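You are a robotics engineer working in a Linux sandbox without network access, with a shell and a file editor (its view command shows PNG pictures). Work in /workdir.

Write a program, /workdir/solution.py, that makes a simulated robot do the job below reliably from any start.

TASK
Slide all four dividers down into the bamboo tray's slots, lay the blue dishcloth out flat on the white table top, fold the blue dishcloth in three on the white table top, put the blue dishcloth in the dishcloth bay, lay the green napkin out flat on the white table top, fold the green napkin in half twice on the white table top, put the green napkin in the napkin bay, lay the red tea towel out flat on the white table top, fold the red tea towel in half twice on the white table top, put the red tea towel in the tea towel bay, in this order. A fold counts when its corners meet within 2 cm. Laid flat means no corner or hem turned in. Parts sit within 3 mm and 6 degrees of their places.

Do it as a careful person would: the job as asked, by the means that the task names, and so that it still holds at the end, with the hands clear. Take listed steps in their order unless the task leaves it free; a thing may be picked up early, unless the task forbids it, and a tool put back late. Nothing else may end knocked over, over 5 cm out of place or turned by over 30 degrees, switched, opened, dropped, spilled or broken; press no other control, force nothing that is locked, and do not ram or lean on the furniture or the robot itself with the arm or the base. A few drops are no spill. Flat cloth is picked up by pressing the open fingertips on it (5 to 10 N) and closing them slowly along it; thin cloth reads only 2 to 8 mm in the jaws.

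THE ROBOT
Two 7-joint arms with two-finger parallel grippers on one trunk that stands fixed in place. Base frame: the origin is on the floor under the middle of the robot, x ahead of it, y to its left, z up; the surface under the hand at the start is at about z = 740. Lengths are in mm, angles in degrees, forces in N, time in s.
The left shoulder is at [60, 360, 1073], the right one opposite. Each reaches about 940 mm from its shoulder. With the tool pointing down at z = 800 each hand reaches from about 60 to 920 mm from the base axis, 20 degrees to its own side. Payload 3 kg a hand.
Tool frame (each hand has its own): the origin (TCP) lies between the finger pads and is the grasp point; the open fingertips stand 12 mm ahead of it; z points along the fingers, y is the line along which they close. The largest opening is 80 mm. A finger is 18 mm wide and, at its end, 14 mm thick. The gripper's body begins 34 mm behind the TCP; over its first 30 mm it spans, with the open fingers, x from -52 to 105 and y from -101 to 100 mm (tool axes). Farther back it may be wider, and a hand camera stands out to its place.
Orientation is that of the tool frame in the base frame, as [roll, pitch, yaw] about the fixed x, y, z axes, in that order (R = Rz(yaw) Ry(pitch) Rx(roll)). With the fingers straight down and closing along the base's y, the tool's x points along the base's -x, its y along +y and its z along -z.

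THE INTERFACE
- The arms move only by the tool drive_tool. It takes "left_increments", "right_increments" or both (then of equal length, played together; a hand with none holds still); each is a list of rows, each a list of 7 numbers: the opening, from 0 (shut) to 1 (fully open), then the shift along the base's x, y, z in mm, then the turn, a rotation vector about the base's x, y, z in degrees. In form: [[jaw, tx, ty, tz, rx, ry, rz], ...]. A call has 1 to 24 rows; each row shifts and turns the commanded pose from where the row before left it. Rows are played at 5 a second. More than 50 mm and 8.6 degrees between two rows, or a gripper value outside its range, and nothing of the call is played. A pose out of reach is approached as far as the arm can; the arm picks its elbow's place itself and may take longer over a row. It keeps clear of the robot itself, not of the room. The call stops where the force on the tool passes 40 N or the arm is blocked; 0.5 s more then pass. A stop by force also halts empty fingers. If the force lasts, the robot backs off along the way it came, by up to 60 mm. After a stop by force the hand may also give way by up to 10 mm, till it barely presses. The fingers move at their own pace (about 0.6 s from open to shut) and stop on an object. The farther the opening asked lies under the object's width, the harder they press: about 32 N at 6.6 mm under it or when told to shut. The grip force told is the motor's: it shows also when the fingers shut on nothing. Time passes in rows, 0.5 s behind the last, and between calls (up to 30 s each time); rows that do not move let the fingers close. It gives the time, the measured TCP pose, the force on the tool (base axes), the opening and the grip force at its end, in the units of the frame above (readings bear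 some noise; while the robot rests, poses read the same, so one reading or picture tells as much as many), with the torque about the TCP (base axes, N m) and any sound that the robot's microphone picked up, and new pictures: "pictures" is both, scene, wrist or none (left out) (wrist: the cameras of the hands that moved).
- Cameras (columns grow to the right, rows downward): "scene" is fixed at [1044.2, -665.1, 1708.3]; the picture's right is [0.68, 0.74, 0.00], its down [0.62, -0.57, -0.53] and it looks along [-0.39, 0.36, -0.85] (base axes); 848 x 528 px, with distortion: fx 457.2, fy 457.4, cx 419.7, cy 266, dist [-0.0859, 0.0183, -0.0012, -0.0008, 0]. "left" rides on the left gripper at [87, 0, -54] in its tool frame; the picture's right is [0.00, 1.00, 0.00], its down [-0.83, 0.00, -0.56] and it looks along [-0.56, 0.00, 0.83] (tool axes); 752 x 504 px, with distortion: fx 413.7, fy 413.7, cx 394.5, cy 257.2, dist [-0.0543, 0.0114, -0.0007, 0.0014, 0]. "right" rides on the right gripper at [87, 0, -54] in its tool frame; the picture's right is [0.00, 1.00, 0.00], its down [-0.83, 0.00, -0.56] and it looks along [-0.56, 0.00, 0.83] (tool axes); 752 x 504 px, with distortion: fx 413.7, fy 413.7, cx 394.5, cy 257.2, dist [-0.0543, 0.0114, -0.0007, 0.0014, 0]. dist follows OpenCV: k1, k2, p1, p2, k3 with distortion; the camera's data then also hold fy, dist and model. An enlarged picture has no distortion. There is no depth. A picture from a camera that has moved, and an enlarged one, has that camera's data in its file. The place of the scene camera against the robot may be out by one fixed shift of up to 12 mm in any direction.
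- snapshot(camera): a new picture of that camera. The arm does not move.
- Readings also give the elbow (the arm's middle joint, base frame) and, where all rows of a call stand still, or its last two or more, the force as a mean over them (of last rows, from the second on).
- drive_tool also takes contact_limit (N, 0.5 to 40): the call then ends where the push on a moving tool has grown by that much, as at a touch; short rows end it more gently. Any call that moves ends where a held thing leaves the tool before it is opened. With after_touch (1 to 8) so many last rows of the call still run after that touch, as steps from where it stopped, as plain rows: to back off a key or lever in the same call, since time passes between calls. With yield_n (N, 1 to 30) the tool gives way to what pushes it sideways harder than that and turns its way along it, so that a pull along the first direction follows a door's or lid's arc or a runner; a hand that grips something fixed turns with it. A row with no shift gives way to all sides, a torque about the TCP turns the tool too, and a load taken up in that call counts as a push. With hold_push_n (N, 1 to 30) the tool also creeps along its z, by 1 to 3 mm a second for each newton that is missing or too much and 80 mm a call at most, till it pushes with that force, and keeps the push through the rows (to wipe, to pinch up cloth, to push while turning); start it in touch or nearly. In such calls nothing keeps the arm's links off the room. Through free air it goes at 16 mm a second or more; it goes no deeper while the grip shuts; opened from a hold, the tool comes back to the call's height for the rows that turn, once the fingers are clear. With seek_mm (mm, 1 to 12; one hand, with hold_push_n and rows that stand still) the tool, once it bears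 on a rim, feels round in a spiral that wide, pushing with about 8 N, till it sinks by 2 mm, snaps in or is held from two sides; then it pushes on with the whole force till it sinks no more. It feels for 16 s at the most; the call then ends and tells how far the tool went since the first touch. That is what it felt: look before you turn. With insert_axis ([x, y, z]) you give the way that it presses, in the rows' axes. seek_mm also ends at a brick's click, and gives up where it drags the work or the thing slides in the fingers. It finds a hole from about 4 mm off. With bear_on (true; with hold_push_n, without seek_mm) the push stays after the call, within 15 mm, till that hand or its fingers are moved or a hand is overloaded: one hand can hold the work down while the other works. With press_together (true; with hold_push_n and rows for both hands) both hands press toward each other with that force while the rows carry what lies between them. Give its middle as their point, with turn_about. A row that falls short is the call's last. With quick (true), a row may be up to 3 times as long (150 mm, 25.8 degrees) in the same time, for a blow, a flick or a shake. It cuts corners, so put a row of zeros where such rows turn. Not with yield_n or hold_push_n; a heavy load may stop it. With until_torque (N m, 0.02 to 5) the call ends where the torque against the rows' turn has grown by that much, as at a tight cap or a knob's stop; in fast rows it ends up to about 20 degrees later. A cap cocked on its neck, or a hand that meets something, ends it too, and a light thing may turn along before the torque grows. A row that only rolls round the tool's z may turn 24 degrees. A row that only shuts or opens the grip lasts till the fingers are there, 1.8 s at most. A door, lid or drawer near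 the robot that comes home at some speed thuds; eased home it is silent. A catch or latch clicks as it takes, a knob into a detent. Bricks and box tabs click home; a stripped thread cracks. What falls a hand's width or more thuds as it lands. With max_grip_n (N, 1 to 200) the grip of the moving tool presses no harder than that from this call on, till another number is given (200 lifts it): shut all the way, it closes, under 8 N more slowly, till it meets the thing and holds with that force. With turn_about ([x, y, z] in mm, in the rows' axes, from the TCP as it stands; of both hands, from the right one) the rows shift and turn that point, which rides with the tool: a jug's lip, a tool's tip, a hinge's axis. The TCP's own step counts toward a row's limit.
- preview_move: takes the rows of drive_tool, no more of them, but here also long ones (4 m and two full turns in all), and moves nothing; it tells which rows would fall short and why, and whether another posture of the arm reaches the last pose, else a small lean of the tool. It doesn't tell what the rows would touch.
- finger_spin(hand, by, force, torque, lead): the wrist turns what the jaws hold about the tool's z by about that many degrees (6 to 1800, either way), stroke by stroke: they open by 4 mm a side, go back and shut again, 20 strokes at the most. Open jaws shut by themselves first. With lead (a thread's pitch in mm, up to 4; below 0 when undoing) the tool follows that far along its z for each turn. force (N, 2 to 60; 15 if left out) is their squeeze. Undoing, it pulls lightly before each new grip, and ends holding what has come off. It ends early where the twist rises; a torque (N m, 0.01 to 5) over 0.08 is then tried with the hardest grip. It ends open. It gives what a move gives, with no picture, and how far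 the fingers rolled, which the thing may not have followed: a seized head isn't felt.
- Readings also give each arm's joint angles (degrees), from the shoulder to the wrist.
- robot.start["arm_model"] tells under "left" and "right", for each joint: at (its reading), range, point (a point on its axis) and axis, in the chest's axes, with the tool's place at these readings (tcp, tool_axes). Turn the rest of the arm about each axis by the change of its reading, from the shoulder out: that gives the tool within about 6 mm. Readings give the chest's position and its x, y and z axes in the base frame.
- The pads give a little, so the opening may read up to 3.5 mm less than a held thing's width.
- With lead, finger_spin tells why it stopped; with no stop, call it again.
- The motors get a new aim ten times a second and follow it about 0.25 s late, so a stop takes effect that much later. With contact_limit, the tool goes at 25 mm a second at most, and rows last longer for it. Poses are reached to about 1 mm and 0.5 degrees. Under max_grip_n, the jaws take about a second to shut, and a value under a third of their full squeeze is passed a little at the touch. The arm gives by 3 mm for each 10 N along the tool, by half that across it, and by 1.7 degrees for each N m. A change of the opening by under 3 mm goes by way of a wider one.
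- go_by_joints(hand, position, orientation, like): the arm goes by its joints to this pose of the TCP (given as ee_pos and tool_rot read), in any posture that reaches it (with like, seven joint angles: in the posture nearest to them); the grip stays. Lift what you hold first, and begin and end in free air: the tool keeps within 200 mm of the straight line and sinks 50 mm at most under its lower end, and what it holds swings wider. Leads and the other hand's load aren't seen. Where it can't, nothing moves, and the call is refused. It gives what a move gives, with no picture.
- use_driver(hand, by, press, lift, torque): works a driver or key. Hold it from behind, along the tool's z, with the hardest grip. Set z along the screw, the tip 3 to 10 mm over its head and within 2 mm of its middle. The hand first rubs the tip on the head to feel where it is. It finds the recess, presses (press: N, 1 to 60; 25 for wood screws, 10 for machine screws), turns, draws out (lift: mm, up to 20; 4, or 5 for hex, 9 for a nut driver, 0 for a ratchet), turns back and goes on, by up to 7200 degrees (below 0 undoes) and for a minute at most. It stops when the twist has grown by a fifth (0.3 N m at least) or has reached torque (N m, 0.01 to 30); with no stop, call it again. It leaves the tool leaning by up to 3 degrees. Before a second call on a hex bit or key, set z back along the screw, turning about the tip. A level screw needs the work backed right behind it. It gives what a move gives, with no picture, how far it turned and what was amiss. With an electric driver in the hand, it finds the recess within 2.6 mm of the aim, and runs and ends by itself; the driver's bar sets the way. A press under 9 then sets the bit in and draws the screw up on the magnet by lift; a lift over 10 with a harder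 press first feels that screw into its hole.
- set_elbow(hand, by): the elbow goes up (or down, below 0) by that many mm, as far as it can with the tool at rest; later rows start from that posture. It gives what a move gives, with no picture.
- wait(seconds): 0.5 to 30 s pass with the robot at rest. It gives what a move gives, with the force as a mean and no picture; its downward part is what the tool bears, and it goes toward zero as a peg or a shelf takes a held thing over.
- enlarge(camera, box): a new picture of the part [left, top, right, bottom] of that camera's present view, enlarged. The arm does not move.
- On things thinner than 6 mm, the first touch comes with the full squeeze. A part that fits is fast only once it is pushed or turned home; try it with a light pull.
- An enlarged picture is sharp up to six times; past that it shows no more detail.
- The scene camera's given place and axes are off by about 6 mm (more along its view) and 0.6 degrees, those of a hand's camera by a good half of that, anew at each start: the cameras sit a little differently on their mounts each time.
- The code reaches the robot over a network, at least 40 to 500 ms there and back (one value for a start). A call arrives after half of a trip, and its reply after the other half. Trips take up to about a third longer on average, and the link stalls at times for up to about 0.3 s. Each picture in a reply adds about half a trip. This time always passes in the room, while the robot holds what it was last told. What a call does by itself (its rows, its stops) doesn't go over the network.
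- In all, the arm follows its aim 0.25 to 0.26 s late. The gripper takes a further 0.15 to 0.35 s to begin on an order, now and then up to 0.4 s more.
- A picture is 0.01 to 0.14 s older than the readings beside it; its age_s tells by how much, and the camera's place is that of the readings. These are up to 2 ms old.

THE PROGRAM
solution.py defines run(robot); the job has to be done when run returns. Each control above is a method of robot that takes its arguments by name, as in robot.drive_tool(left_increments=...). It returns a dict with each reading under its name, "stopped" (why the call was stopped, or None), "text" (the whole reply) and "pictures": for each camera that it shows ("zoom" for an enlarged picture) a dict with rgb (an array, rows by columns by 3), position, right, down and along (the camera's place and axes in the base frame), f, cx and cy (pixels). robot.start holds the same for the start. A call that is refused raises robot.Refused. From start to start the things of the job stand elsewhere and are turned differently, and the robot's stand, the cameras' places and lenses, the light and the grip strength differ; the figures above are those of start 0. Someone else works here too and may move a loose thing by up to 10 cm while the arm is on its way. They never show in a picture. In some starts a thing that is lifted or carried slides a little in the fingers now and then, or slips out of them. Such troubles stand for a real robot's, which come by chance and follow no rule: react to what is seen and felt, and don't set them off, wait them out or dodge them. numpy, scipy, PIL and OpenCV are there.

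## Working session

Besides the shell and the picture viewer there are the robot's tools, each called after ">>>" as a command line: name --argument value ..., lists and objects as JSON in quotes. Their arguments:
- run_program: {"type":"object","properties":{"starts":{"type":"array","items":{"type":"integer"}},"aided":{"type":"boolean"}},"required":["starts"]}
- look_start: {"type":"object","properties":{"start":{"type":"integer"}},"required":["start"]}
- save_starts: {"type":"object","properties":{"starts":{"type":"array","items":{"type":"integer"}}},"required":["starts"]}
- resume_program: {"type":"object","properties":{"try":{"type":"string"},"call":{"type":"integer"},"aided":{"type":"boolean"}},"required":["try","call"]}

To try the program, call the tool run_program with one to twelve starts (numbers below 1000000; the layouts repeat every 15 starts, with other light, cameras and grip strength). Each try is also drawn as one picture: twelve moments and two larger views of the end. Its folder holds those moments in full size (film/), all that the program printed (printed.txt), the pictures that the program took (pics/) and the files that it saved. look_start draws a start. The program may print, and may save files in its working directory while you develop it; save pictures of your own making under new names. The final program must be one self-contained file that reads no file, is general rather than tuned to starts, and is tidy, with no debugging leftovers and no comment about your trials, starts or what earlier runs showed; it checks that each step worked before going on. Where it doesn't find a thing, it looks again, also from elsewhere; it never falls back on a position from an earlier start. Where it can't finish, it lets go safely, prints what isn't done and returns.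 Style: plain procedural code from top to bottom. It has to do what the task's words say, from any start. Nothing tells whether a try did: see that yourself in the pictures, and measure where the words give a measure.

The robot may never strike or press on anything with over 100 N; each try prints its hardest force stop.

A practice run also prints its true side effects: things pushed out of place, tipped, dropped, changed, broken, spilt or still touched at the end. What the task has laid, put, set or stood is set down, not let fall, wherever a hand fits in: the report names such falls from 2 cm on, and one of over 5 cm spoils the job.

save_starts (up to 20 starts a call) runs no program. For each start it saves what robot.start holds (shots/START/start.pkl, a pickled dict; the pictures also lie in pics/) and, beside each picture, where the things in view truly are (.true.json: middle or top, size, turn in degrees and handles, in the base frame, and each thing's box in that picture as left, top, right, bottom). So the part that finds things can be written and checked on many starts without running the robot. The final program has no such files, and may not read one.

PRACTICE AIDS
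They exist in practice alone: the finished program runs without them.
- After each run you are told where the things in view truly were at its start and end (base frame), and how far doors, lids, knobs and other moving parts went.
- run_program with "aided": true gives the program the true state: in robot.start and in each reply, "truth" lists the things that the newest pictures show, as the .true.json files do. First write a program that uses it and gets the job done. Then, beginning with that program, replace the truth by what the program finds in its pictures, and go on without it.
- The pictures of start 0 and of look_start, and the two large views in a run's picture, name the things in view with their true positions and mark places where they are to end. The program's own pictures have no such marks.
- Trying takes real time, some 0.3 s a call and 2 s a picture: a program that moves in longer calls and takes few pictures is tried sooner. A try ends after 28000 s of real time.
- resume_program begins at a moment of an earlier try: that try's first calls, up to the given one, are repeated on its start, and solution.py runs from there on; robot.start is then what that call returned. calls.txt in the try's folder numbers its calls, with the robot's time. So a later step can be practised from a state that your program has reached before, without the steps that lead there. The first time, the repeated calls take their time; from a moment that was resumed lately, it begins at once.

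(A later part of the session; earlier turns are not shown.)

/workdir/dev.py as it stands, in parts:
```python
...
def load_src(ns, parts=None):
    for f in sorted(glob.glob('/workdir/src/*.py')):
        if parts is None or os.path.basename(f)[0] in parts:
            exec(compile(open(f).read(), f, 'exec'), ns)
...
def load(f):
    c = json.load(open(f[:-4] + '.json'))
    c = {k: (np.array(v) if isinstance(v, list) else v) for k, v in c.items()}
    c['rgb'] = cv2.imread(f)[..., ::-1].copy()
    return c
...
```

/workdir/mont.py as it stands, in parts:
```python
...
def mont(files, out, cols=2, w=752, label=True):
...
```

```bash
cd /workdir; cat src/c_wood.py; for r in runs/009_*; do tail -1 $r/calls.log | cut -c1-40; done; cat fake3.py
```

```text
# ---------------------------------------------------------------- finding the tray and the dividers

# A pose is (x, y, z, yaw, pitch, roll), with the thing's own x along its long side.
# A shape is a list of boxes (x0, x1, y0, y1, z0, z1) in the thing's own axes, each with the test for its colour.
TRAY_LENGTH, TRAY_WIDTH, TRAY_FLOOR, TRAY_RIM = 504.0, 316.0, 5.0, 46.0
TRAY = [((-252, 252, -158, 158, 0, 5), is_bamboo), ((-252, 252, -158, -150, 0, 46), is_bamboo),
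        ((-252, 252, 150, 158, 0, 46), is_bamboo)]
SLOTS = (-240.5, -113.5, 59.5, 240.0)
BAYS = {"blue dishcloth": -177.0, "green napkin": -27.0, "red tea towel": 150.0}
DIVIDER_LENGTH, DIVIDER_THICKNESS, DIVIDER_HEIGHT = 299.0, 12.0, 41.0
DIVIDER = [((-149.5, 149.5, -6, 6, -20.5, 20.5), is_walnut)]
ON_TABLE, ANYHOW = [0, 1, 3], [0, 1, 2, 3, 4, 5]


def axes_of(pose):
    return Rotation.from_euler("ZYX", pose[3:6], degrees=True).as_matrix()


def placed(pose, points):
    """Points given in a thing's own axes, in the base frame."""
    return np.asarray(points, float) @ axes_of(pose).T + pose[:3]


def own_axes(pose, points):
    return (np.asarray(points, float) - pose[:3]) @ axes_of(pose)


def distance_to(shape, pose, points):
    """How far each point is from a thing."""
    own = own_axes(pose, points)
    return np.min([np.linalg.norm(own - np.clip(own, box[::2], box[1::2]), axis=-1) for box, _ in shape], 0)


def slot_offset(n):
    return SLOTS[n] * state["way round"]


def tray_shape():
    """The tray with the dividers that sit in it."""
    return TRAY + [((slot_offset(n) - 6, slot_offset(n) + 6, -149.5, 149.5, 5, 46), is_walnut) for n in state["filled"]]


def outline_points(shape, k, eye):
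    """Points on the edges of box k that are outlines from the eye: (places, edge directions, the box's middle there)."""
    limits = np.reshape(shape[k][0], (3, 2)).astype(float)
    found = []
    for a in range(3):
        b, c = (a + 1) % 3, (a + 2) % 3
        length = limits[a, 1] - limits[a, 0]
        for i, j in ((0, 0), (0, 1), (1, 0), (1, 1)):
            facing = [(eye[m] - limits[m, n]) * (2 * n - 1) > 0 for m, n in ((b, i), (c, j))]
            if facing[0] != facing[1] and length > 10:
                for t in np.linspace(limits[a, 0] + 3.5, limits[a, 1] - 3.5, int(max(5, length / 10))):
                    p, middle = np.zeros(3), limits.mean(1)
                    p[[a, b, c]], middle[a] = (t, limits[b, i], limits[c, j]), t
                    found.append((p, np.eye(3)[a], middle))
    found = np.array(found)
    for box, _ in shape[:k] + shape[k + 1:]:
        with np.errstate(divide="ignore", invalid="ignore"):
            hits = (np.reshape(box, (3, 2)).T[:, None] + [[[-1.5]], [[1.5]]] - eye) / (found[:, 0] - eye)
        found = found[~(hits.min(0).max(1) < np.minimum(hits.max(0).min(1), 1.0))]
    return found[:, 0], found[:, 1], found[:, 2]


def measure_outline(view, shape, k, pose, reach):
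    """Where the colour of box k ends near its expected outline: model points, their pixels, and the outward normals."""
    points, directions, middles = outline_points(shape, k, own_axes(pose, view["position"]))
    if not len(points):
        return np.zeros((0, 3)), np.zeros((0, 2)), np.zeros((0, 2))
    pixel = project(view, placed(pose, points))
    along = project(view, placed(pose, points + directions)) - pixel
    along /= np.maximum(np.linalg.norm(along, axis=1, keepdims=True), 1e-9)
    normal = along[:, ::-1] * [1, -1]
    normal *= np.sign(((pixel - project(view, placed(pose, middles))) * normal).sum(1, keepdims=True))
    offsets = np.arange(-reach - 4, reach + 4.1, 0.5)
    lines = pixel[:, None] + offsets[None, :, None] * normal[:, None]
    colour = np.mean([sample(view["colour"], lines + m * along[:, None], 1) for m in (-2, -1, 0, 1, 2)], 0)
    usable, logs = sample(view["valid"], lines) > 0.99, np.log(colour)
    inside = shape[k][1](logs)
    edge = usable[:, :-16] & usable[:, 16:] & (inside[:, :-16] | inside[:, 3:-13]) & ~inside[:, 16:]
    step = np.linalg.norm(np.sqrt(colour[:, 6:-10]) - np.sqrt(colour[:, 10:-6]), axis=-1)
    strength = step * edge * (1 - 0.5 * (offsets[8:-8] / reach) ** 2)
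    kept, best = np.flatnonzero(strength.max(1) > 0.04), strength.argmax(1)
    window = colour[kept[:, None], best[kept, None] + np.arange(3, 14)]
    change = window[:, :1] - window[:, -1:]
    share = np.clip(((window - window[:, -1:]) * change).sum(2) / np.maximum((change ** 2).sum(2), 1e-9), 0, 1)
    shifts = offsets[best[kept] + 3] + 0.5 * (share.sum(1) - 0.5)
    return points[kept], pixel[kept] + shifts[:, None] * normal[kept], normal[kept]


def fit_outline(views, shape, pose, reaches, free=ON_TABLE, calibrate=False):
    """Refine a pose on the pictures' edges. Gives the pose, the edge points that agree, and the camera's mount."""
    start, free = np.r_[pose, np.zeros(6)], list(free) + list(range(6, 12)) * calibrate
    spread = np.array([20, 20, 10, 5, 5, 8, 2, 2, 2, 0.3, 0.3, 0.3])[free]
    best = start

    def changed(steps):
        values = start.copy()
        values[free] += steps * spread
        return values

    def mounted(values):
        return [remounted(v, values[6:]) for v in views] if calibrate else views

    def misses(steps):
        values = changed(steps)
        parts = [((project(v, placed(values, points)) - pixels) * normals).sum(1)
                 for v, (points, pixels, normals) in zip(mounted(values), edges)]
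        return np.concatenate(parts + [steps])

    steps = np.zeros(len(free))
    for reach in reaches:
        edges = [[np.concatenate(part) for part in
                  zip(*[measure_outline(v, shape, k, best, reach) for k in range(len(shape))])] for v in mounted(best)]
        if free:
            steps = optimize.least_squares(misses, steps, loss="cauchy", f_scale=reach / 3, ftol=1e-3, xtol=1e-3).x
            best = changed(steps)
    points = np.concatenate([e[0] for e in edges])
    return best[:6], points[np.abs(misses(steps)[:len(points)]) < 1.2], best[6:]


def best_rectangle(score, box, step, length, width, rim, bearings):
    """The pose at which a rectangle covers the most of the score while its rim covers the least."""
    half = int((math.hypot(length, width) / 2 + rim) / step) + 1
    xs, ys = np.meshgrid(*[np.arange(-half, half + 1) * step] * 2, indexing="ij")
    best = (-np.inf, None)
    for angle in bearings:
        u = heading(angle)
        beyond = np.maximum(np.abs(xs * u[0] + ys * u[1]) - length / 2, np.abs(ys * u[0] - xs * u[1]) - width / 2)
        inside = np.clip(0.5 - beyond / step, 0, 1)
        ring = np.clip(0.5 - (beyond - rim) / step, 0, 1) - inside
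        kernel = inside / inside.sum() - 0.5 * ring / ring.sum()
        response = cv2.filter2D(np.float32(score), -1, np.float32(kernel), borderType=cv2.BORDER_CONSTANT)
        i, j = np.unravel_index(response.argmax(), response.shape)
        if response[i, j] > best[0]:
            best = (response[i, j], np.array([box[0] + i * step, box[2] + j * step, TABLE, angle, 0, 0]))
    return best


def table_edge(views):
    """The x of the table's near edge, or None."""
    box = (330, 700, -700, 700)
    white = table_map(views, box, TABLE, 2, is_table)
    dark, pale = white < 0.3, white > 0.7
    rise = (dark[:-6] & dark[2:-4] & pale[4:-2] & pale[6:]).sum(1)
    return box[0] + 2 * (np.convolve(rise, np.ones(2), "same").argmax() + 3.0) if rise.max() > 40 else None


def search_tray(views):
    """The tray's rough pose from its colour, or None."""
    box = (150, 1150, -950, 50)
    score = np.nan_to_num(2 * table_map(views, box, TABLE + 20, 8, lambda logs: is_bamboo(logs) | is_walnut(logs)) - 1)
    score[:int((state["edge"] + 10 - box[0]) / 8)] = 0
    value, pose = best_rectangle(score, box, 8, TRAY_LENGTH, TRAY_WIDTH + 10, 30, np.arange(-39, 40, 3.0))
    return pose if value > 0.45 else None


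def tray_is_pinned(points):
    """Whether the edge points found fix the tray both lengthwise and across."""
    across = (np.abs(points[:, 1]) > 157).sum()
    return (np.abs(points[:, 1]) < 149).sum() >= 20 and across >= 25


def inside_tray(points, margin=0.0):
    own = own_axes(state["tray"], points)
    return (np.abs(own[..., 0]) < TRAY_LENGTH / 2 + margin) & (np.abs(own[..., 1]) < TRAY_WIDTH / 2 + margin)


def bars(cells, width, step):
    """The middles and bearings of bars of a divider's length and of this width that the points fill."""
    if len(cells) < 100:
        return []
    origin = cells.mean(0)
    cells = cells - origin
    half = int(np.linalg.norm(cells, axis=1).max()) + width
    counts = np.array([np.bincount(np.int32(cells @ heading(a + 90) + half + 0.5), minlength=2 * half + 2)
                       for a in np.arange(180) + 0.37], float)
    kernel = np.r_[[-0.06 * width] * 5, 0, 0, np.ones(width - 1), 0, 0, [-0.06 * width] * 5]
    response = ndimage.convolve1d(counts, kernel, axis=1) * step * step / (width * DIVIDER_LENGTH)
    peaks = np.argwhere((response == ndimage.maximum_filter(response, (9, 15))) & (response > 0.25))
    found = []
    for angle, offset in sorted(peaks, key=lambda k: -response[tuple(k)])[:7]:
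        u, v = heading(angle + 0.37), heading(angle + 90.37)
        along = cells[np.abs(cells @ v - (offset - half)) < width / 2] @ u
        filled = np.convolve(np.bincount(np.int32(along - along.min())), np.ones(int(DIVIDER_LENGTH)))
        middle = along.min() + np.flatnonzero(filled >= 0.99 * filled.max()).mean() + 1 - DIVIDER_LENGTH / 2
        found.append((origin + middle * u + (offset - half) * v, angle + 0.37))
    return found


def spine(pose):
    return placed(pose, [(x, 0, 0) for x in range(-140, 141, 10)])


def best_dividers(views, guesses, reaches, free, least, known):
    """Those guesses that the pictures bear out once they are refined, the best first."""
    rated = []
    for guess in guesses:
        pose, points, _ = fit_outline(views, DIVIDER, guess, reaches, free)
        shown = np.concatenate([seen(v, spine(pose)) for v in views])
        walnut = np.concatenate([is_walnut(sample(v["logs"], project(v, spine(pose)))) for v in views])
        lowest = pose[2] - np.abs(axes_of(pose)[2]) @ DIVIDER[0][0][1::2]
        borne = TABLE - 6 < lowest < TABLE + TRAY_RIM + 8 and (pose[0] > state["edge"] or inside_tray(pose[:3]))
        if borne and shown.sum() >= 15 and walnut[shown].mean() > 0.8 and len(points) > least * shown.sum():
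            rated.append((len(points), pose))
    found = []
    for _, pose in sorted(rated, key=lambda r: -r[0]):
        others = [(DIVIDER, other) for other in known + found] + [(tray_shape(), state["tray"])]
        if all((distance_to(shape, where, spine(pose)) < 2).mean() < 0.2 for shape, where in others):
            found.append(pose)
    return found


def standing_dividers(views, box, least=0.8):
    """The dividers that stand on the table within the box (x0, x1, y0, y1); least is how plainly they must show."""
    box = (max(box[0], state["edge"] - 2), *box[1:])
    grid = plane_grid(box, TABLE + DIVIDER_HEIGHT / 2, 2.0)
    layers = np.array([table_map(views, box, TABLE + z, 2.0, is_walnut) for z in (12, 37)])
    solid = ~(layers < 0.9).any(0) & np.isfinite(layers).any(0) & ~inside_tray(grid, 5)
    guesses = [np.r_[middle, angle, 0, 0] for middle, angle in bars(grid[solid], 12, 2.0)]
    return best_dividers(views, guesses, (5, 2), ON_TABLE, least, [])


def stray_dividers(views, box, standing):
    """The dividers that lie or lean anywhere within the box, on the table or the tray, the plainest first."""
    guesses = []
    for z in (8, 24, 40, 56):
        grid = plane_grid(box, TABLE + z, 3.0)
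        solid = (table_map(views, box, TABLE + z, 3.0, is_walnut) > 0.9) & ((grid[..., 0] > state["edge"]) | inside_tray(grid))
        cells = grid[solid]
        for shape, pose in [(DIVIDER, other) for other in standing] + [(tray_shape()[3:], state["tray"])]:
            if shape and len(cells):
                cells = cells[distance_to(shape, pose, cells + (25 - z) * UP) > 6]
        for width, roll in ((12, 0), (36, 90)):
            guesses += [np.r_[middle, angle, 0, roll] for middle, angle in bars(cells, width, 3.0)[:2]]
    return best_dividers(views, guesses, (14, 7, 3, 2), ANYHOW, 0.7, standing)
154 real 688 sim 351.5 drive_tool rows 6
304 real 1376 sim 729.4 drive_tool rows 
276 real 1150 sim 600.9 drive_tool rows 
174 real 771 sim 404.4 drive_tool rows 6
156 real 660 sim 327.6 drive_tool rows 6
154 real 751 sim 385.3 drive_tool rows 6
120 real 593 sim 310.5 drive_tool rows 6
344 real 1818 sim 858.2 drive_tool rows 
151 real 671 sim 336.0 drive_tool rows 6
114 real 466 sim 233.1 drive_tool rows 6
257 real 1081 sim 507.6 drive_tool rows 
259 real 1186 sim 586.6 drive_tool rows 
import sys, os, glob, fake, numpy as np, json, dev, cv2
from scipy.spatial.transform import Rotation
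src = open('/workdir/solution.py').read().replace('dev.quiet(globals())', 'np.set_printoptions(precision=1, suppress=True, linewidth=200)')
for a in ("dev.dump_dividers(globals());=>", "survey();=>state.update(edge=460,tray=np.array([752,-505,740,0,0,0.]));state['way round']=1;", "calibrate_left_camera()=>pass", "watcher(110)=>pass"): src = src.replace(*a.split('=>'))
src = src.replace("exec(open('/workdir/head.py').read())", open('/workdir/head.py').read().replace('dev.quiet(globals())', 'np.set_printoptions(precision=1, suppress=True, linewidth=200)'))
ns = {}; exec(src, ns)
folder, k, portrait = os.path.abspath(sys.argv[1]), int(sys.argv[2]), len(sys.argv) > 3
f = fake.Fake(folder, 0, lambda s, h: 3.0)
f.start['truth'] = json.load(open('/workdir/shots/0/pics/000_scene.true.json'))['things']
d = f.drive_tool
def drive(**kw):
    for h in ('left', 'right'):
        p = np.array(f.r[h + '_ee_pos']); R = Rotation.from_euler('xyz', f.r[h + '_tool_rot'], degrees=True); worst = (0,)
        for row in kw.get(h + '_increments', []):
            p = p + row[1:4]; R = Rotation.from_rotvec(row[4:], degrees=True) * R
            m = ns['reach_margin'](h, p, R.as_matrix())
            if m < worst[0]: worst = (m, p.round(), round(np.degrees(np.arccos(-R.as_matrix()[2, 2]))))
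        if worst[0] < -2: print('   OUT OF REACH', h, worst)
    kw.pop('pictures', None); r = d(**kw); r['left_force'] = r['right_force'] = [0, 0, 7.]; return r
f.drive_tool = drive; f.wait = lambda **kw: f.r
name = ns['PLAN'][k % 12][0]; ns['state'].update(edge=460, tray=np.array([752, -505, 740, 0, 0, 0.]))
views = []
for p in sorted(glob.glob(folder + '/pics/*.png')):
    if 'scene' in p or 'zoom' in p: continue
    cam = dev.load(p)
    if cam['along'][2] > -0.9 or cam['position'][2] < 1150: continue
    v = ns['make_view'](cam, 80); o, cut = ns['outline_of'](v, name)
    if o is not None and not cut.any(): views.append((v, o, cut))
views = views[-9:]
def rect(c, a, la, lb):
    h = ns['heading']; q = [np.array([*c, 742.]) + sa * la / 2 * h(a) + sb * lb / 2 * h(a + 90) for sa, sb in ((-1, -1), (1, -1), (1, 1), (-1, 1))]
    o = np.vstack([np.linspace(q[i], q[(i + 1) % 4], int(np.linalg.norm(q[i] - q[(i + 1) % 4])), endpoint=False) for i in range(4)])
    return views[-1][0], o, np.zeros(len(o), bool)
a, b = ns['CLOTHS'][name]['sides']; a, b = (b, a) if portrait else (a, b)
views.append(rect((480 + a / 2, 0), 1, a, b))
if name[0] == 'b': views += [rect((700, 0), 0, 85, 250)] * 3
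else:
    x = 515 + 0.355 * (b - 22)
    views += [rect((x + a / 4 * .707 - 15, -90 + a / 4 * .707 - 15), 45, a / 2, b)] + [rect((545 + b / 4, -70), 0, b / 2, a / 2)] * 3
it = iter(views); ns['see_cloth'] = lambda *a: next(it); dev.bin_cloth = lambda *a: None
os.makedirs(f'/workdir/tmp/start{k}', exist_ok=True); os.chdir(f'/workdir/tmp/start{k}'); ns['run'](f)
```

```bash
cd /workdir; for r in runs/009_*; do echo "== $r"; f=$r/notes.txt; [ -f $f ] || f=$r/printed.txt; grep -E "insert|again|rescue|handover|gripped|fetch|done|closer" $f | cut -c1-130 | head -22; done
```

```text
== runs/009_start32
[18] insert 0 [-7.6 -8.7  0.6] [-3.91  0.81] 11.7
[38] closer [[649.2, -257.4, 768.7, 96.3, 9.3, 97.8]]
[38] rescue True 11.0 60 64.25360735535796 [ 655.75 -316.2   781.2 ]
[41] gripped 40.6 [-0.45  1.1  -0.4 ]
[45] handover 12.0 40.7 [-3.0, -0.9, 0.3]
[65] insert 1 [-12.  -18.1  -1.7] [-3.34  1.01] 11.9
[78] insert 2 [-10.1 -14.   20.5] [-3.01  1.55] 11.9
[95] insert 2 [-10.3 -14.3   0.1] [-2.68  0.34] 12.1
[97] fetch [ 845.99 -187.88   68.31] 0 -60
[122] insert 3 [ -9.  -11.4  21.6] [-4.08 -2.03] 11.8
[139] insert 3 [-10.2 -15.3  -0.7] [-3.14 -0.39] 11.9
[148] done True 25.761387036
== runs/009_start33
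[22] insert 0 [ -9.6 -14.1  -0.4] [-4.52  0.61] 11.9
[41] closer [[649.8, -240.4, 793.1, 91.6, 13.4, -1.1]]
[41] rescue False 11.0 0 34.79751544089217 [ 649.76 -240.37  807.7 ]
[44] gripped 11.5 [-0.46  1.07 -2.1 ]
[80] closer []
[91] insert 1 [ -9.7 -10.6  18.5] [-4.97  1.05] 12.1
[112] insert 1 [-10.3 -12.4  20.2] [-4.46  0.58] 11.8
[153] closer []
[164] insert 1 [-3.1 -4.1 26.9] [-4.61  1.59] 11.8
[181] closer []
[192] insert 1 [-12.9 -14.7  -1. ] [-4.39 -0.1 ] 11.7
[194] fetch [839.41 -93.72 115.71] 14 0
[298] done False 101.910765917
== runs/009_start34
[25] closer [[543.6, -431.7, 773.7, 98.5, -8.8, 87.4]]
[25] rescue True 10.770400173917437 45 63.49710644027033 [ 550.21 -475.72  767.77]
[28] gripped 40.6 [ 0.79  0.02 -1.37]
[32] handover 11.5 40.7 [-0.9, -1.8, 3.6]
[52] insert 0 [-12.6 -15.4  -0.3] [-2.82 -0.11] 11.9
[57]    again [-2.51 11.08  0.    0.33  0.    0.  ] 53
[66] closer [[762.9, -119.1, 758.7, 80.8, 0.5, -0.3]]
[66] rescue False 11.0 0 34.21015880261045 [ 762.86 -119.14  773.19]
[69] gripped 11.7 [-0.56 -0.96  0.01]
[92] closer [[638.0, -81.6, 759.1, 90.7, 0.5, -0.9]]
[92] rescue False 11.0 0 34.66389608275484 [638.02 -81.65 773.68]
[95] gripped 0.0 [ 0.28  1.35 20.72]
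[104] closer [[618.0, -82.0, 745.3, 91.0, 0.4, 94.7], [613.9, -83.0, 758.2, 91.0, -0.0, 221.7]]
[104] rescue True 0.0 60 63.83835054604341 [ 619.04 -141.96  753.5 ]
[115] insert 1 [-10.1 -14.6  -0.2] [-3.77  0.75] 11.6
[117] fetch [ 876.93 -136.97   75.21] 6 -120
[131] closer [[618.1, -82.0, 745.0, 91.1, 0.3, 94.1]]
[131] rescue True 11.0 60 63.757448795940384 [ 619.28 -141.99  753.5 ]
[134] gripped 40.5 [ 0.62  0.79 -0.4 ]
[138] handover 12.0 40.5 [-1.9, 1.7, -0.9]
[158] insert 2 [-11.  -16.3  -0.4] [-3.42  0.32] 11.4
[177] insert 3 [-6.2 -9.6 33.7] [-5.15  1.02] 11.4
== runs/009_start35
[34] insert 0 [ -9.5 -11.5  21. ] [-3.49  0.28] 12.4
[46] closer [[471.6, -401.3, 747.9, 99.0, 1.1, 83.9]]
[46] rescue True 1.4999999999999991 60 64.04034803965295 [ 481.06 -460.59  758.5 ]
[49] gripped 41.1 [ 1.64  0.29 -0.4 ]
[53] handover 11.8 40.6 [-0.2, 1.9, 0.0]
[77] insert 0 [-10.5 -15.8   1.4] [-4.   -0.57] 11.7
[90] insert 1 [-10.8 -14.1  -0.2] [-3.65  0.48] 11.6
[92] fetch [818.48 -98.41  80.57] 0 -60
[120] insert 2 [-12.3 -18.1  -0.4] [-3.4   0.46] 11.6
[130] closer []
[159] insert 3 [-10.4 -15.7  -0.2] [-3.02 -0.12] 11.8
[168] done True 40.48048641
== runs/009_start36
[18] insert 0 [ -8.7 -10.7  20.4] [-4.12  0.58] 11.7
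[35] insert 0 [-10.2 -15.8   0.9] [-3.78  0.97] 11.7
[48] insert 1 [-10.7 -16.3   0.3] [-4.    0.29] 11.7
[68] closer [[787.6, -409.4, 782.1, 90.4, -8.9, 113.4]]
[68] rescue True 11.0 60 64.39468438703592 [ 788.03 -468.71  780.5 ]
[71] gripped 40.1 [ 0.67 -1.39  1.  ]
[75] handover 12.7 40.0 [-0.1, 2.4, 0.1]
[101] closer [[716.3, -214.9, 789.8, 89.4, 11.8, -0.8]]
[101] rescue False 11.0 0 34.57397470983659 [ 716.33 -214.92  804.38]
[104] gripped 11.9 [ 0.07 -0.38 -1.98]
[122] insert 2 [ -9.8 -15.4   1.3] [-4.17  1.35] 11.6
[141] insert 3 [ -9.2 -13.7   0.5] [-4.59  1.22] 11.7
[150] done True 35.693493988
== runs/009_start37
[25] closer [[580.2, -195.7, 745.6, 100.1, -0.3, 97.6]]
[25] rescue True 11.0 75 64.22856083861359 [ 593.35 -269.54  753.5 ]
[28] gripped 40.5 [ 1.65 -1.36  0.  ]
[32] handover 11.8 40.5 [-1.0, 0.8, 0.5]
[52] insert 0 [ -9.9 -15.   -0.3] [-5.71 -1.33] 11.5
[65] insert 1 [-7.5 -7.7 20.4] [-5.69  1.53] 11.9
[82] insert 1 [-10.2 -10.4  22. ] [-4.46  0.93] 11.8
[99] insert 1 [ -8.9 -12.2  -0.3] [-4.51  0.63] 11.5
[112] insert 2 [-10.2 -15.    1.5] [-4.97 -0.36] 11.5
[114] fetch [ 836.78 -140.73   91.16] 6 -40
[139] insert 3 [ -9.1 -13.2  -1.6] [-2.74  0.21] 11.7
[148] done True 24.498055762
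== runs/009_start38
[18] insert 0 [ -8.6 -13.4   0.7] [-4.02 -0.18] 11.8
[38] closer [[690.3, -554.9, 775.9, 96.1, -7.7, 113.6]]
[38] rescue True 11.0 60 64.37550554153802 [ 696.55 -613.99  775.62]
[41] gripped 40.5 [ 3.15  2.59 -0.92]
[45] handover 11.7 40.5 [-0.7, 3.0, -1.0]
[65] insert 1 [-10.8 -15.    0.8] [-4.48 -0.13] 11.6
[78] insert 2 [ -7.5 -11.3  -0.6] [-2.97  0.8 ] 11.8
[80] fetch [ 870.03 -226.     71.01] 0 -100
[105] insert 3 [-10.5 -16.8   0.2] [-3.3   2.06] 11.6
[114] done True 20.798096076
== runs/009_start39
[23] closer [[622.5, -83.0, 744.5, 92.4, 0.2, 90.1]]
[23] rescue True 7.943831667570006 90 63.01754583971134 [ 626.21 -172.96  753.5 ]
[26] gripped 40.5 [1.09 5.76 0.4 ]
[30] handover 11.8 40.5 [0.7, -0.1, -1.5]
[50] insert 0 [-13.2 -18.4  -0.2] [-3.94  0.31] 11.5
[90] insert 1 [-11.4 -16.1   1.5] [-3.89 -0.85] 11.6
[100] closer [[603.3, -362.7, 780.0, 90.3, -11.8, 88.5]]
[100] rescue True 0.0 60 63.29195000353261 [ 603.53 -421.47  768.27]
[100] fetch [ 866.63 -126.14  105.91] 22 0
[114] closer [[603.2, -362.5, 779.6, 90.3, -11.7, 86.5]]
[114] rescue True 0.0 60 63.6492553091711 [ 603.44 -421.24  768.64]
[125] insert 2 [ -8.8 -11.1  21. ] [-4.06  0.3 ] 11.9
[137] closer [[602.6, -361.4, 779.6, 90.6, -11.6, 92.9]]
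[137] rescue True 0.0 60 63.55202419765484 [ 603.18 -420.19  768.58]
[148] insert 2 [-2.3 -4.1  6.2] [-5.14  1.45] 11.3
[160] closer [[599.8, -362.7, 779.1, 90.4, -11.6, 91.2]]
[160] rescue True 0.0 60 63.239570958299545 [ 600.19 -421.5   767.51]
[168] closer [[599.8, -361.9, 779.9, 90.4, -11.4, 88.4]]
[168] rescue True 0.0 60 63.323694458031824 [ 600.27 -420.69  768.64]
[171]    again [-4.58  9.87  0.    0.17  0.    0.  ] 45
[180] closer [[599.7, -362.4, 779.7, 90.4, -11.4, 90.1]]
[180] rescue True 0.0 60 63.01824256597963 [ 600.13 -421.21  767.87]
== runs/009_start41
[18] insert 0 [-13.1 -17.2   1. ] [-3.97  1.32] 11.9
[38] closer [[641.0, -319.9, 790.5, 91.6, -15.7, 87.1]]
[38] rescue True 11.0 60 63.55162211034336 [ 642.63 -377.66  775.37]
[41] gripped 40.7 [-0.33  0.56 -0.27]
[45] handover 0.0 43.7 [-6.4, 4.4, 7.4]
[60] insert 1 [-10.4 -12.5  -1.4] [-3.01  0.75] 11.9
[73] closer [[608.6, 95.4, 750.4, 32.5, -0.8, 90.2]]
[73] rescue True 11.0 60 63.04715966757205 [557.96  63.13 753.5 ]
[76] gripped 40.9 [-0.26 -0.83  0.9 ]
[80] handover 12.1 40.8 [0.6, -0.1, 0.0]
[100] insert 2 [-11.7 -17.1  -0.6] [-3.41  1.75] 11.7
[119] insert 3 [ -7.7 -12.7   3.6] [-3.31  0.44] 11.9
[136] insert 3 [ -9.8 -14.6   2.3] [-4.37 -0.52] 11.6
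[145] done True 37.976472309
== runs/009_start42
[25] closer [[534.9, -412.0, 805.7, 97.7, -16.1, -2.1]]
[25] rescue False 11.0 0 35.50310152711913 [ 534.93 -412.01  820.41]
[28] gripped 12.1 [ 0.47 -1.49  1.19]
[46] insert 0 [ -8.6 -11.3   1.5] [-4.6  -0.72] 11.7
[59] insert 1 [-11.3 -16.3   0. ] [-2.59  1.65] 11.6
[72] insert 2 [-11.3 -17.4   0.4] [-2.06  0.45] 11.4
[74] fetch [ 851.38 -222.38   71.57] 0 -60
[99] insert 3 [-11.2 -16.6   1. ] [-4.3   0.47] 11.5
[108] done True 17.333874074
== runs/009_start43
[32] insert 0 [ -8.8 -12.2   0. ] [-3.09 -0.29] 11.6
[52] closer [[612.0, -220.2, 790.4, 95.1, 12.3, 0.1]]
[52] rescue False 11.0 0 34.063631067365634 [ 611.96 -220.18  804.9 ]
[55] gripped 11.7 [-0.16  0.08 -0.1 ]
[65] closer [[613.2, -220.0, 790.2, 96.1, 12.5, -0.0]]
[65] rescue False 11.0 0 34.00941532613782 [ 613.23 -220.01  804.74]
[68] gripped 11.9 [-0.73  0.31  0.16]
[78] closer [[612.3, -216.1, 789.9, 97.0, 12.4, 1.4]]
[78] rescue False 11.0 0 34.99935039959279 [ 612.27 -216.08  804.56]
[81] gripped 11.8 [0.03 0.58 0.44]
[103] insert 1 [-12.6 -19.6  -0.8] [-5.36  0.74] 11.9
[116] insert 2 [-10.5 -16.9   0.9] [-3.7   0.69] 11.7
[251] done False 72.477789842
== runs/009_start44
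[14]    again [-3.52  6.83  0.   -0.05  0.    0.  ] 51
[32] insert 0 [-10.1 -15.9   0.8] [-4.22 -0.48] 11.8
[45] insert 1 [ -9.5 -13.9   0.3] [-4.63  0.91] 11.7
[47] fetch [867.46 -75.01  90.41] 16 -120
[62]    again [-1.84  8.44  0.    0.18  0.    0.  ] 51
[87] closer [[828.1, -426.2, 782.5, 96.0, -8.4, 111.9]]
[87] rescue True 11.0 60 64.51413155477442 [ 834.31 -485.22  780.97]
[90] gripped 40.1 [ 1.99 -0.98 -2.37]
[94] handover 12.4 40.1 [-1.3, 1.3, -0.3]
[118] insert 2 [-10.4 -14.8  -0.7] [-3.59  1.14] 11.7
[253] done False 119.533661893
```

```bash
cd /workdir; tail -5 runs/009_start43/notes.txt | cut -c1-150; grep -n "loose" runs/009_start43/notes.txt runs/009_start33/notes.txt runs/009_start44/notes.txt | cut -c1-170 | head -24; ls runs/009_start44/pics | tail -8; ls runs/009_start33/pics | tail -6; python3 - <<'E'
import json,glob
for k in range(15):
    t=json.load(open('shots/%d/pics/000_scene.true.json'%k))['things']
    print(k,[(int(x['centre'][0]),int(x['centre'][1]),int(x['yaw'])) for x in sorted([x for x in t if x['name']=='tray divider'],key=lambda x:x['centre'][0])])
E
```

```text
[247] tray [ 745.8 -453.5   -0.1] 148
[250] strays []
[251] tray [ 745.81 -453.43   -0.09] 162
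[251] done False 72.477789842
[255] left 334 [-1.04  1.1  -3.73 -0.13  0.36 -0.1 ]
runs/009_start43/notes.txt:2:[7] loose [[597.2, -108.0, 68.4], [699.2, -130.7, 89.2], [508.7, -119.5, 89.6], [474.2, -125.1, 87.9]]
runs/009_start43/notes.txt:5:[17] loose [[597.4, -107.6, 68.4], [508.8, -119.2, 89.6], [699.7, -130.3, 89.1]]
runs/009_start43/notes.txt:14:[46] loose [[699.5, -130.3, 89.1]]
runs/009_start43/notes.txt:21:[59] loose [[699.4, -131.1, 89.1]]
runs/009_start43/notes.txt:28:[72] loose [[699.3, -131.0, 89.1]]
runs/009_start43/notes.txt:35:[88] loose [[558.8, -91.0, 101.8], [699.6, -130.7, 89.2]]
runs/009_start43/notes.txt:44:[120] loose []
runs/009_start43/notes.txt:47:[126] loose []
runs/009_start43/notes.txt:50:[132] loose []
runs/009_start43/notes.txt:53:[138] loose []
runs/009_start43/notes.txt:56:[144] loose []
runs/009_start43/notes.txt:59:[150] loose []
runs/009_start43/notes.txt:62:[156] loose []
runs/009_start43/notes.txt:65:[162] loose []
runs/009_start43/notes.txt:68:[168] loose []
runs/009_start43/notes.txt:71:[174] loose []
runs/009_start43/notes.txt:74:[180] loose []
runs/009_start43/notes.txt:77:[186] loose []
runs/009_start43/notes.txt:80:[192] loose []
runs/009_start43/notes.txt:83:[198] loose []
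runs/009_start43/notes.txt:86:[204] loose []
runs/009_start43/notes.txt:89:[210] loose []
runs/009_start43/notes.txt:92:[216] loose []
runs/009_start43/notes.txt:95:[222] loose []
302_left.json
302_left.png
303_left.json
303_left.png
304_left.json
304_left.png
305_left.json
305_left.png
350_left.json
350_left.png
351_left.json
351_left.png
353_left.json
353_left.png
0 [(514, -163, -85), (582, -229, -83), (654, -225, -91), (829, -235, 128)]
1 [(525, -196, 85), (595, -228, -86), (659, -128, -90), (874, -220, 86)]
2 [(552, -233, -100), (643, -226, -91), (706, -232, -77), (844, -189, 68)]
3 [(541, -120, -78), (614, -92, -92), (669, -19, 87), (838, -93, -64)]
4 [(543, -125, 101), (653, -8, -85), (764, -117, -99), (880, -132, 75)]
5 [(511, -106, -91), (674, -126, -80), (758, -97, -88), (818, -99, 80)]
6 [(546, -111, -90), (592, -90, -86), (672, -117, 106), (787, -122, 94)]
7 [(542, -163, -100), (637, -81, -93), (715, -115, -91), (835, -141, -89)]
8 [(537, -195, -102), (627, -202, -96), (675, -210, -90), (869, -225, -109)]
9 [(600, -85, -89), (658, -6, 97), (730, -85, -93), (865, -127, 106)]
10 [(531, -115, 73), (626, -103, -93), (681, -104, -89), (745, -119, 98)]
11 [(559, -124, 106), (643, -96, -91), (675, -110, -90), (757, -124, -69)]
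12 [(561, -186, -83), (617, -148, -91), (664, -155, -95), (851, -221, -108)]
13 [(475, -126, -92), (510, -120, -90), (598, -109, 68), (700, -131, -91)]
14 [(502, -123, -88), (639, -80, -67), (770, -101, -83), (867, -73, -89)]
```

```bash
cd /workdir; python3 - <<'E'
import glob, numpy as np, cv2, dev, mont
ns={}; dev.load_src(ns)
ims=[]
for r,idx in (('009_start44',-14),('009_start33',-14),('009_start35',None)):
    fs=[f for f in sorted(glob.glob('runs/%s/pics/*_right.png'%r))]
    fs=[f for f in fs if dev.load(f)['position'][1]>-250 and dev.load(f)['position'][0]>650 and dev.load(f)['position'][2]>1100]
    f=fs[-2] if idx else fs[0]
    cam=dev.load(f); v=ns['make_view'](cam,80); h,d=ns['hue_and_depth'](v['logs'])
    hv=cv2.applyColorMap(np.uint8(np.clip((h-20)*5,0,255)),cv2.COLORMAP_JET); hv[(d<0.17)|(h<0)|(h>90)]=0
    for y in range(40,500,60):
        for x in range(30,750,45):
            if d[y,x]>0.17 and 0<h[y,x]<90: cv2.putText(hv,'%d/%d'%(h[y,x],d[y,x]*10),(x-15,y),0,0.35,(255,255,255),1)
    ims+=[cam['rgb'][...,::-1],hv]
mont.mont(ims,'tmp/m.png',2,752)
E
sed -n 1,8p runs/009_start43/notes.txt | cut -c1-200
```

```text
[5] calibrated [ 751.42 -454.88  740.     -0.12    0.      0.  ] 406 [-2.03 -1.82  0.51 -0.01 -0.05  0.07] [np.float32(0.30901277), np.float32(0.0075579276)] 460.0
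[7] loose [[597.2, -108.0, 68.4], [699.2, -130.7, 89.2], [508.7, -119.5, 89.6], [474.2, -125.1, 87.9]]
[8] tray [ 751.1  -454.51   -0.11] 128
[9] pick [ 473.67 -125.26   87.74] 61 29 22 5 5
[17] loose [[597.4, -107.6, 68.4], [508.8, -119.2, 89.6], [699.7, -130.3, 89.1]]
[18] tray [ 751.4  -454.94   -0.12] 125
[21] strays []
[22] tray [ 751.49 -454.07   -0.09] 128
```

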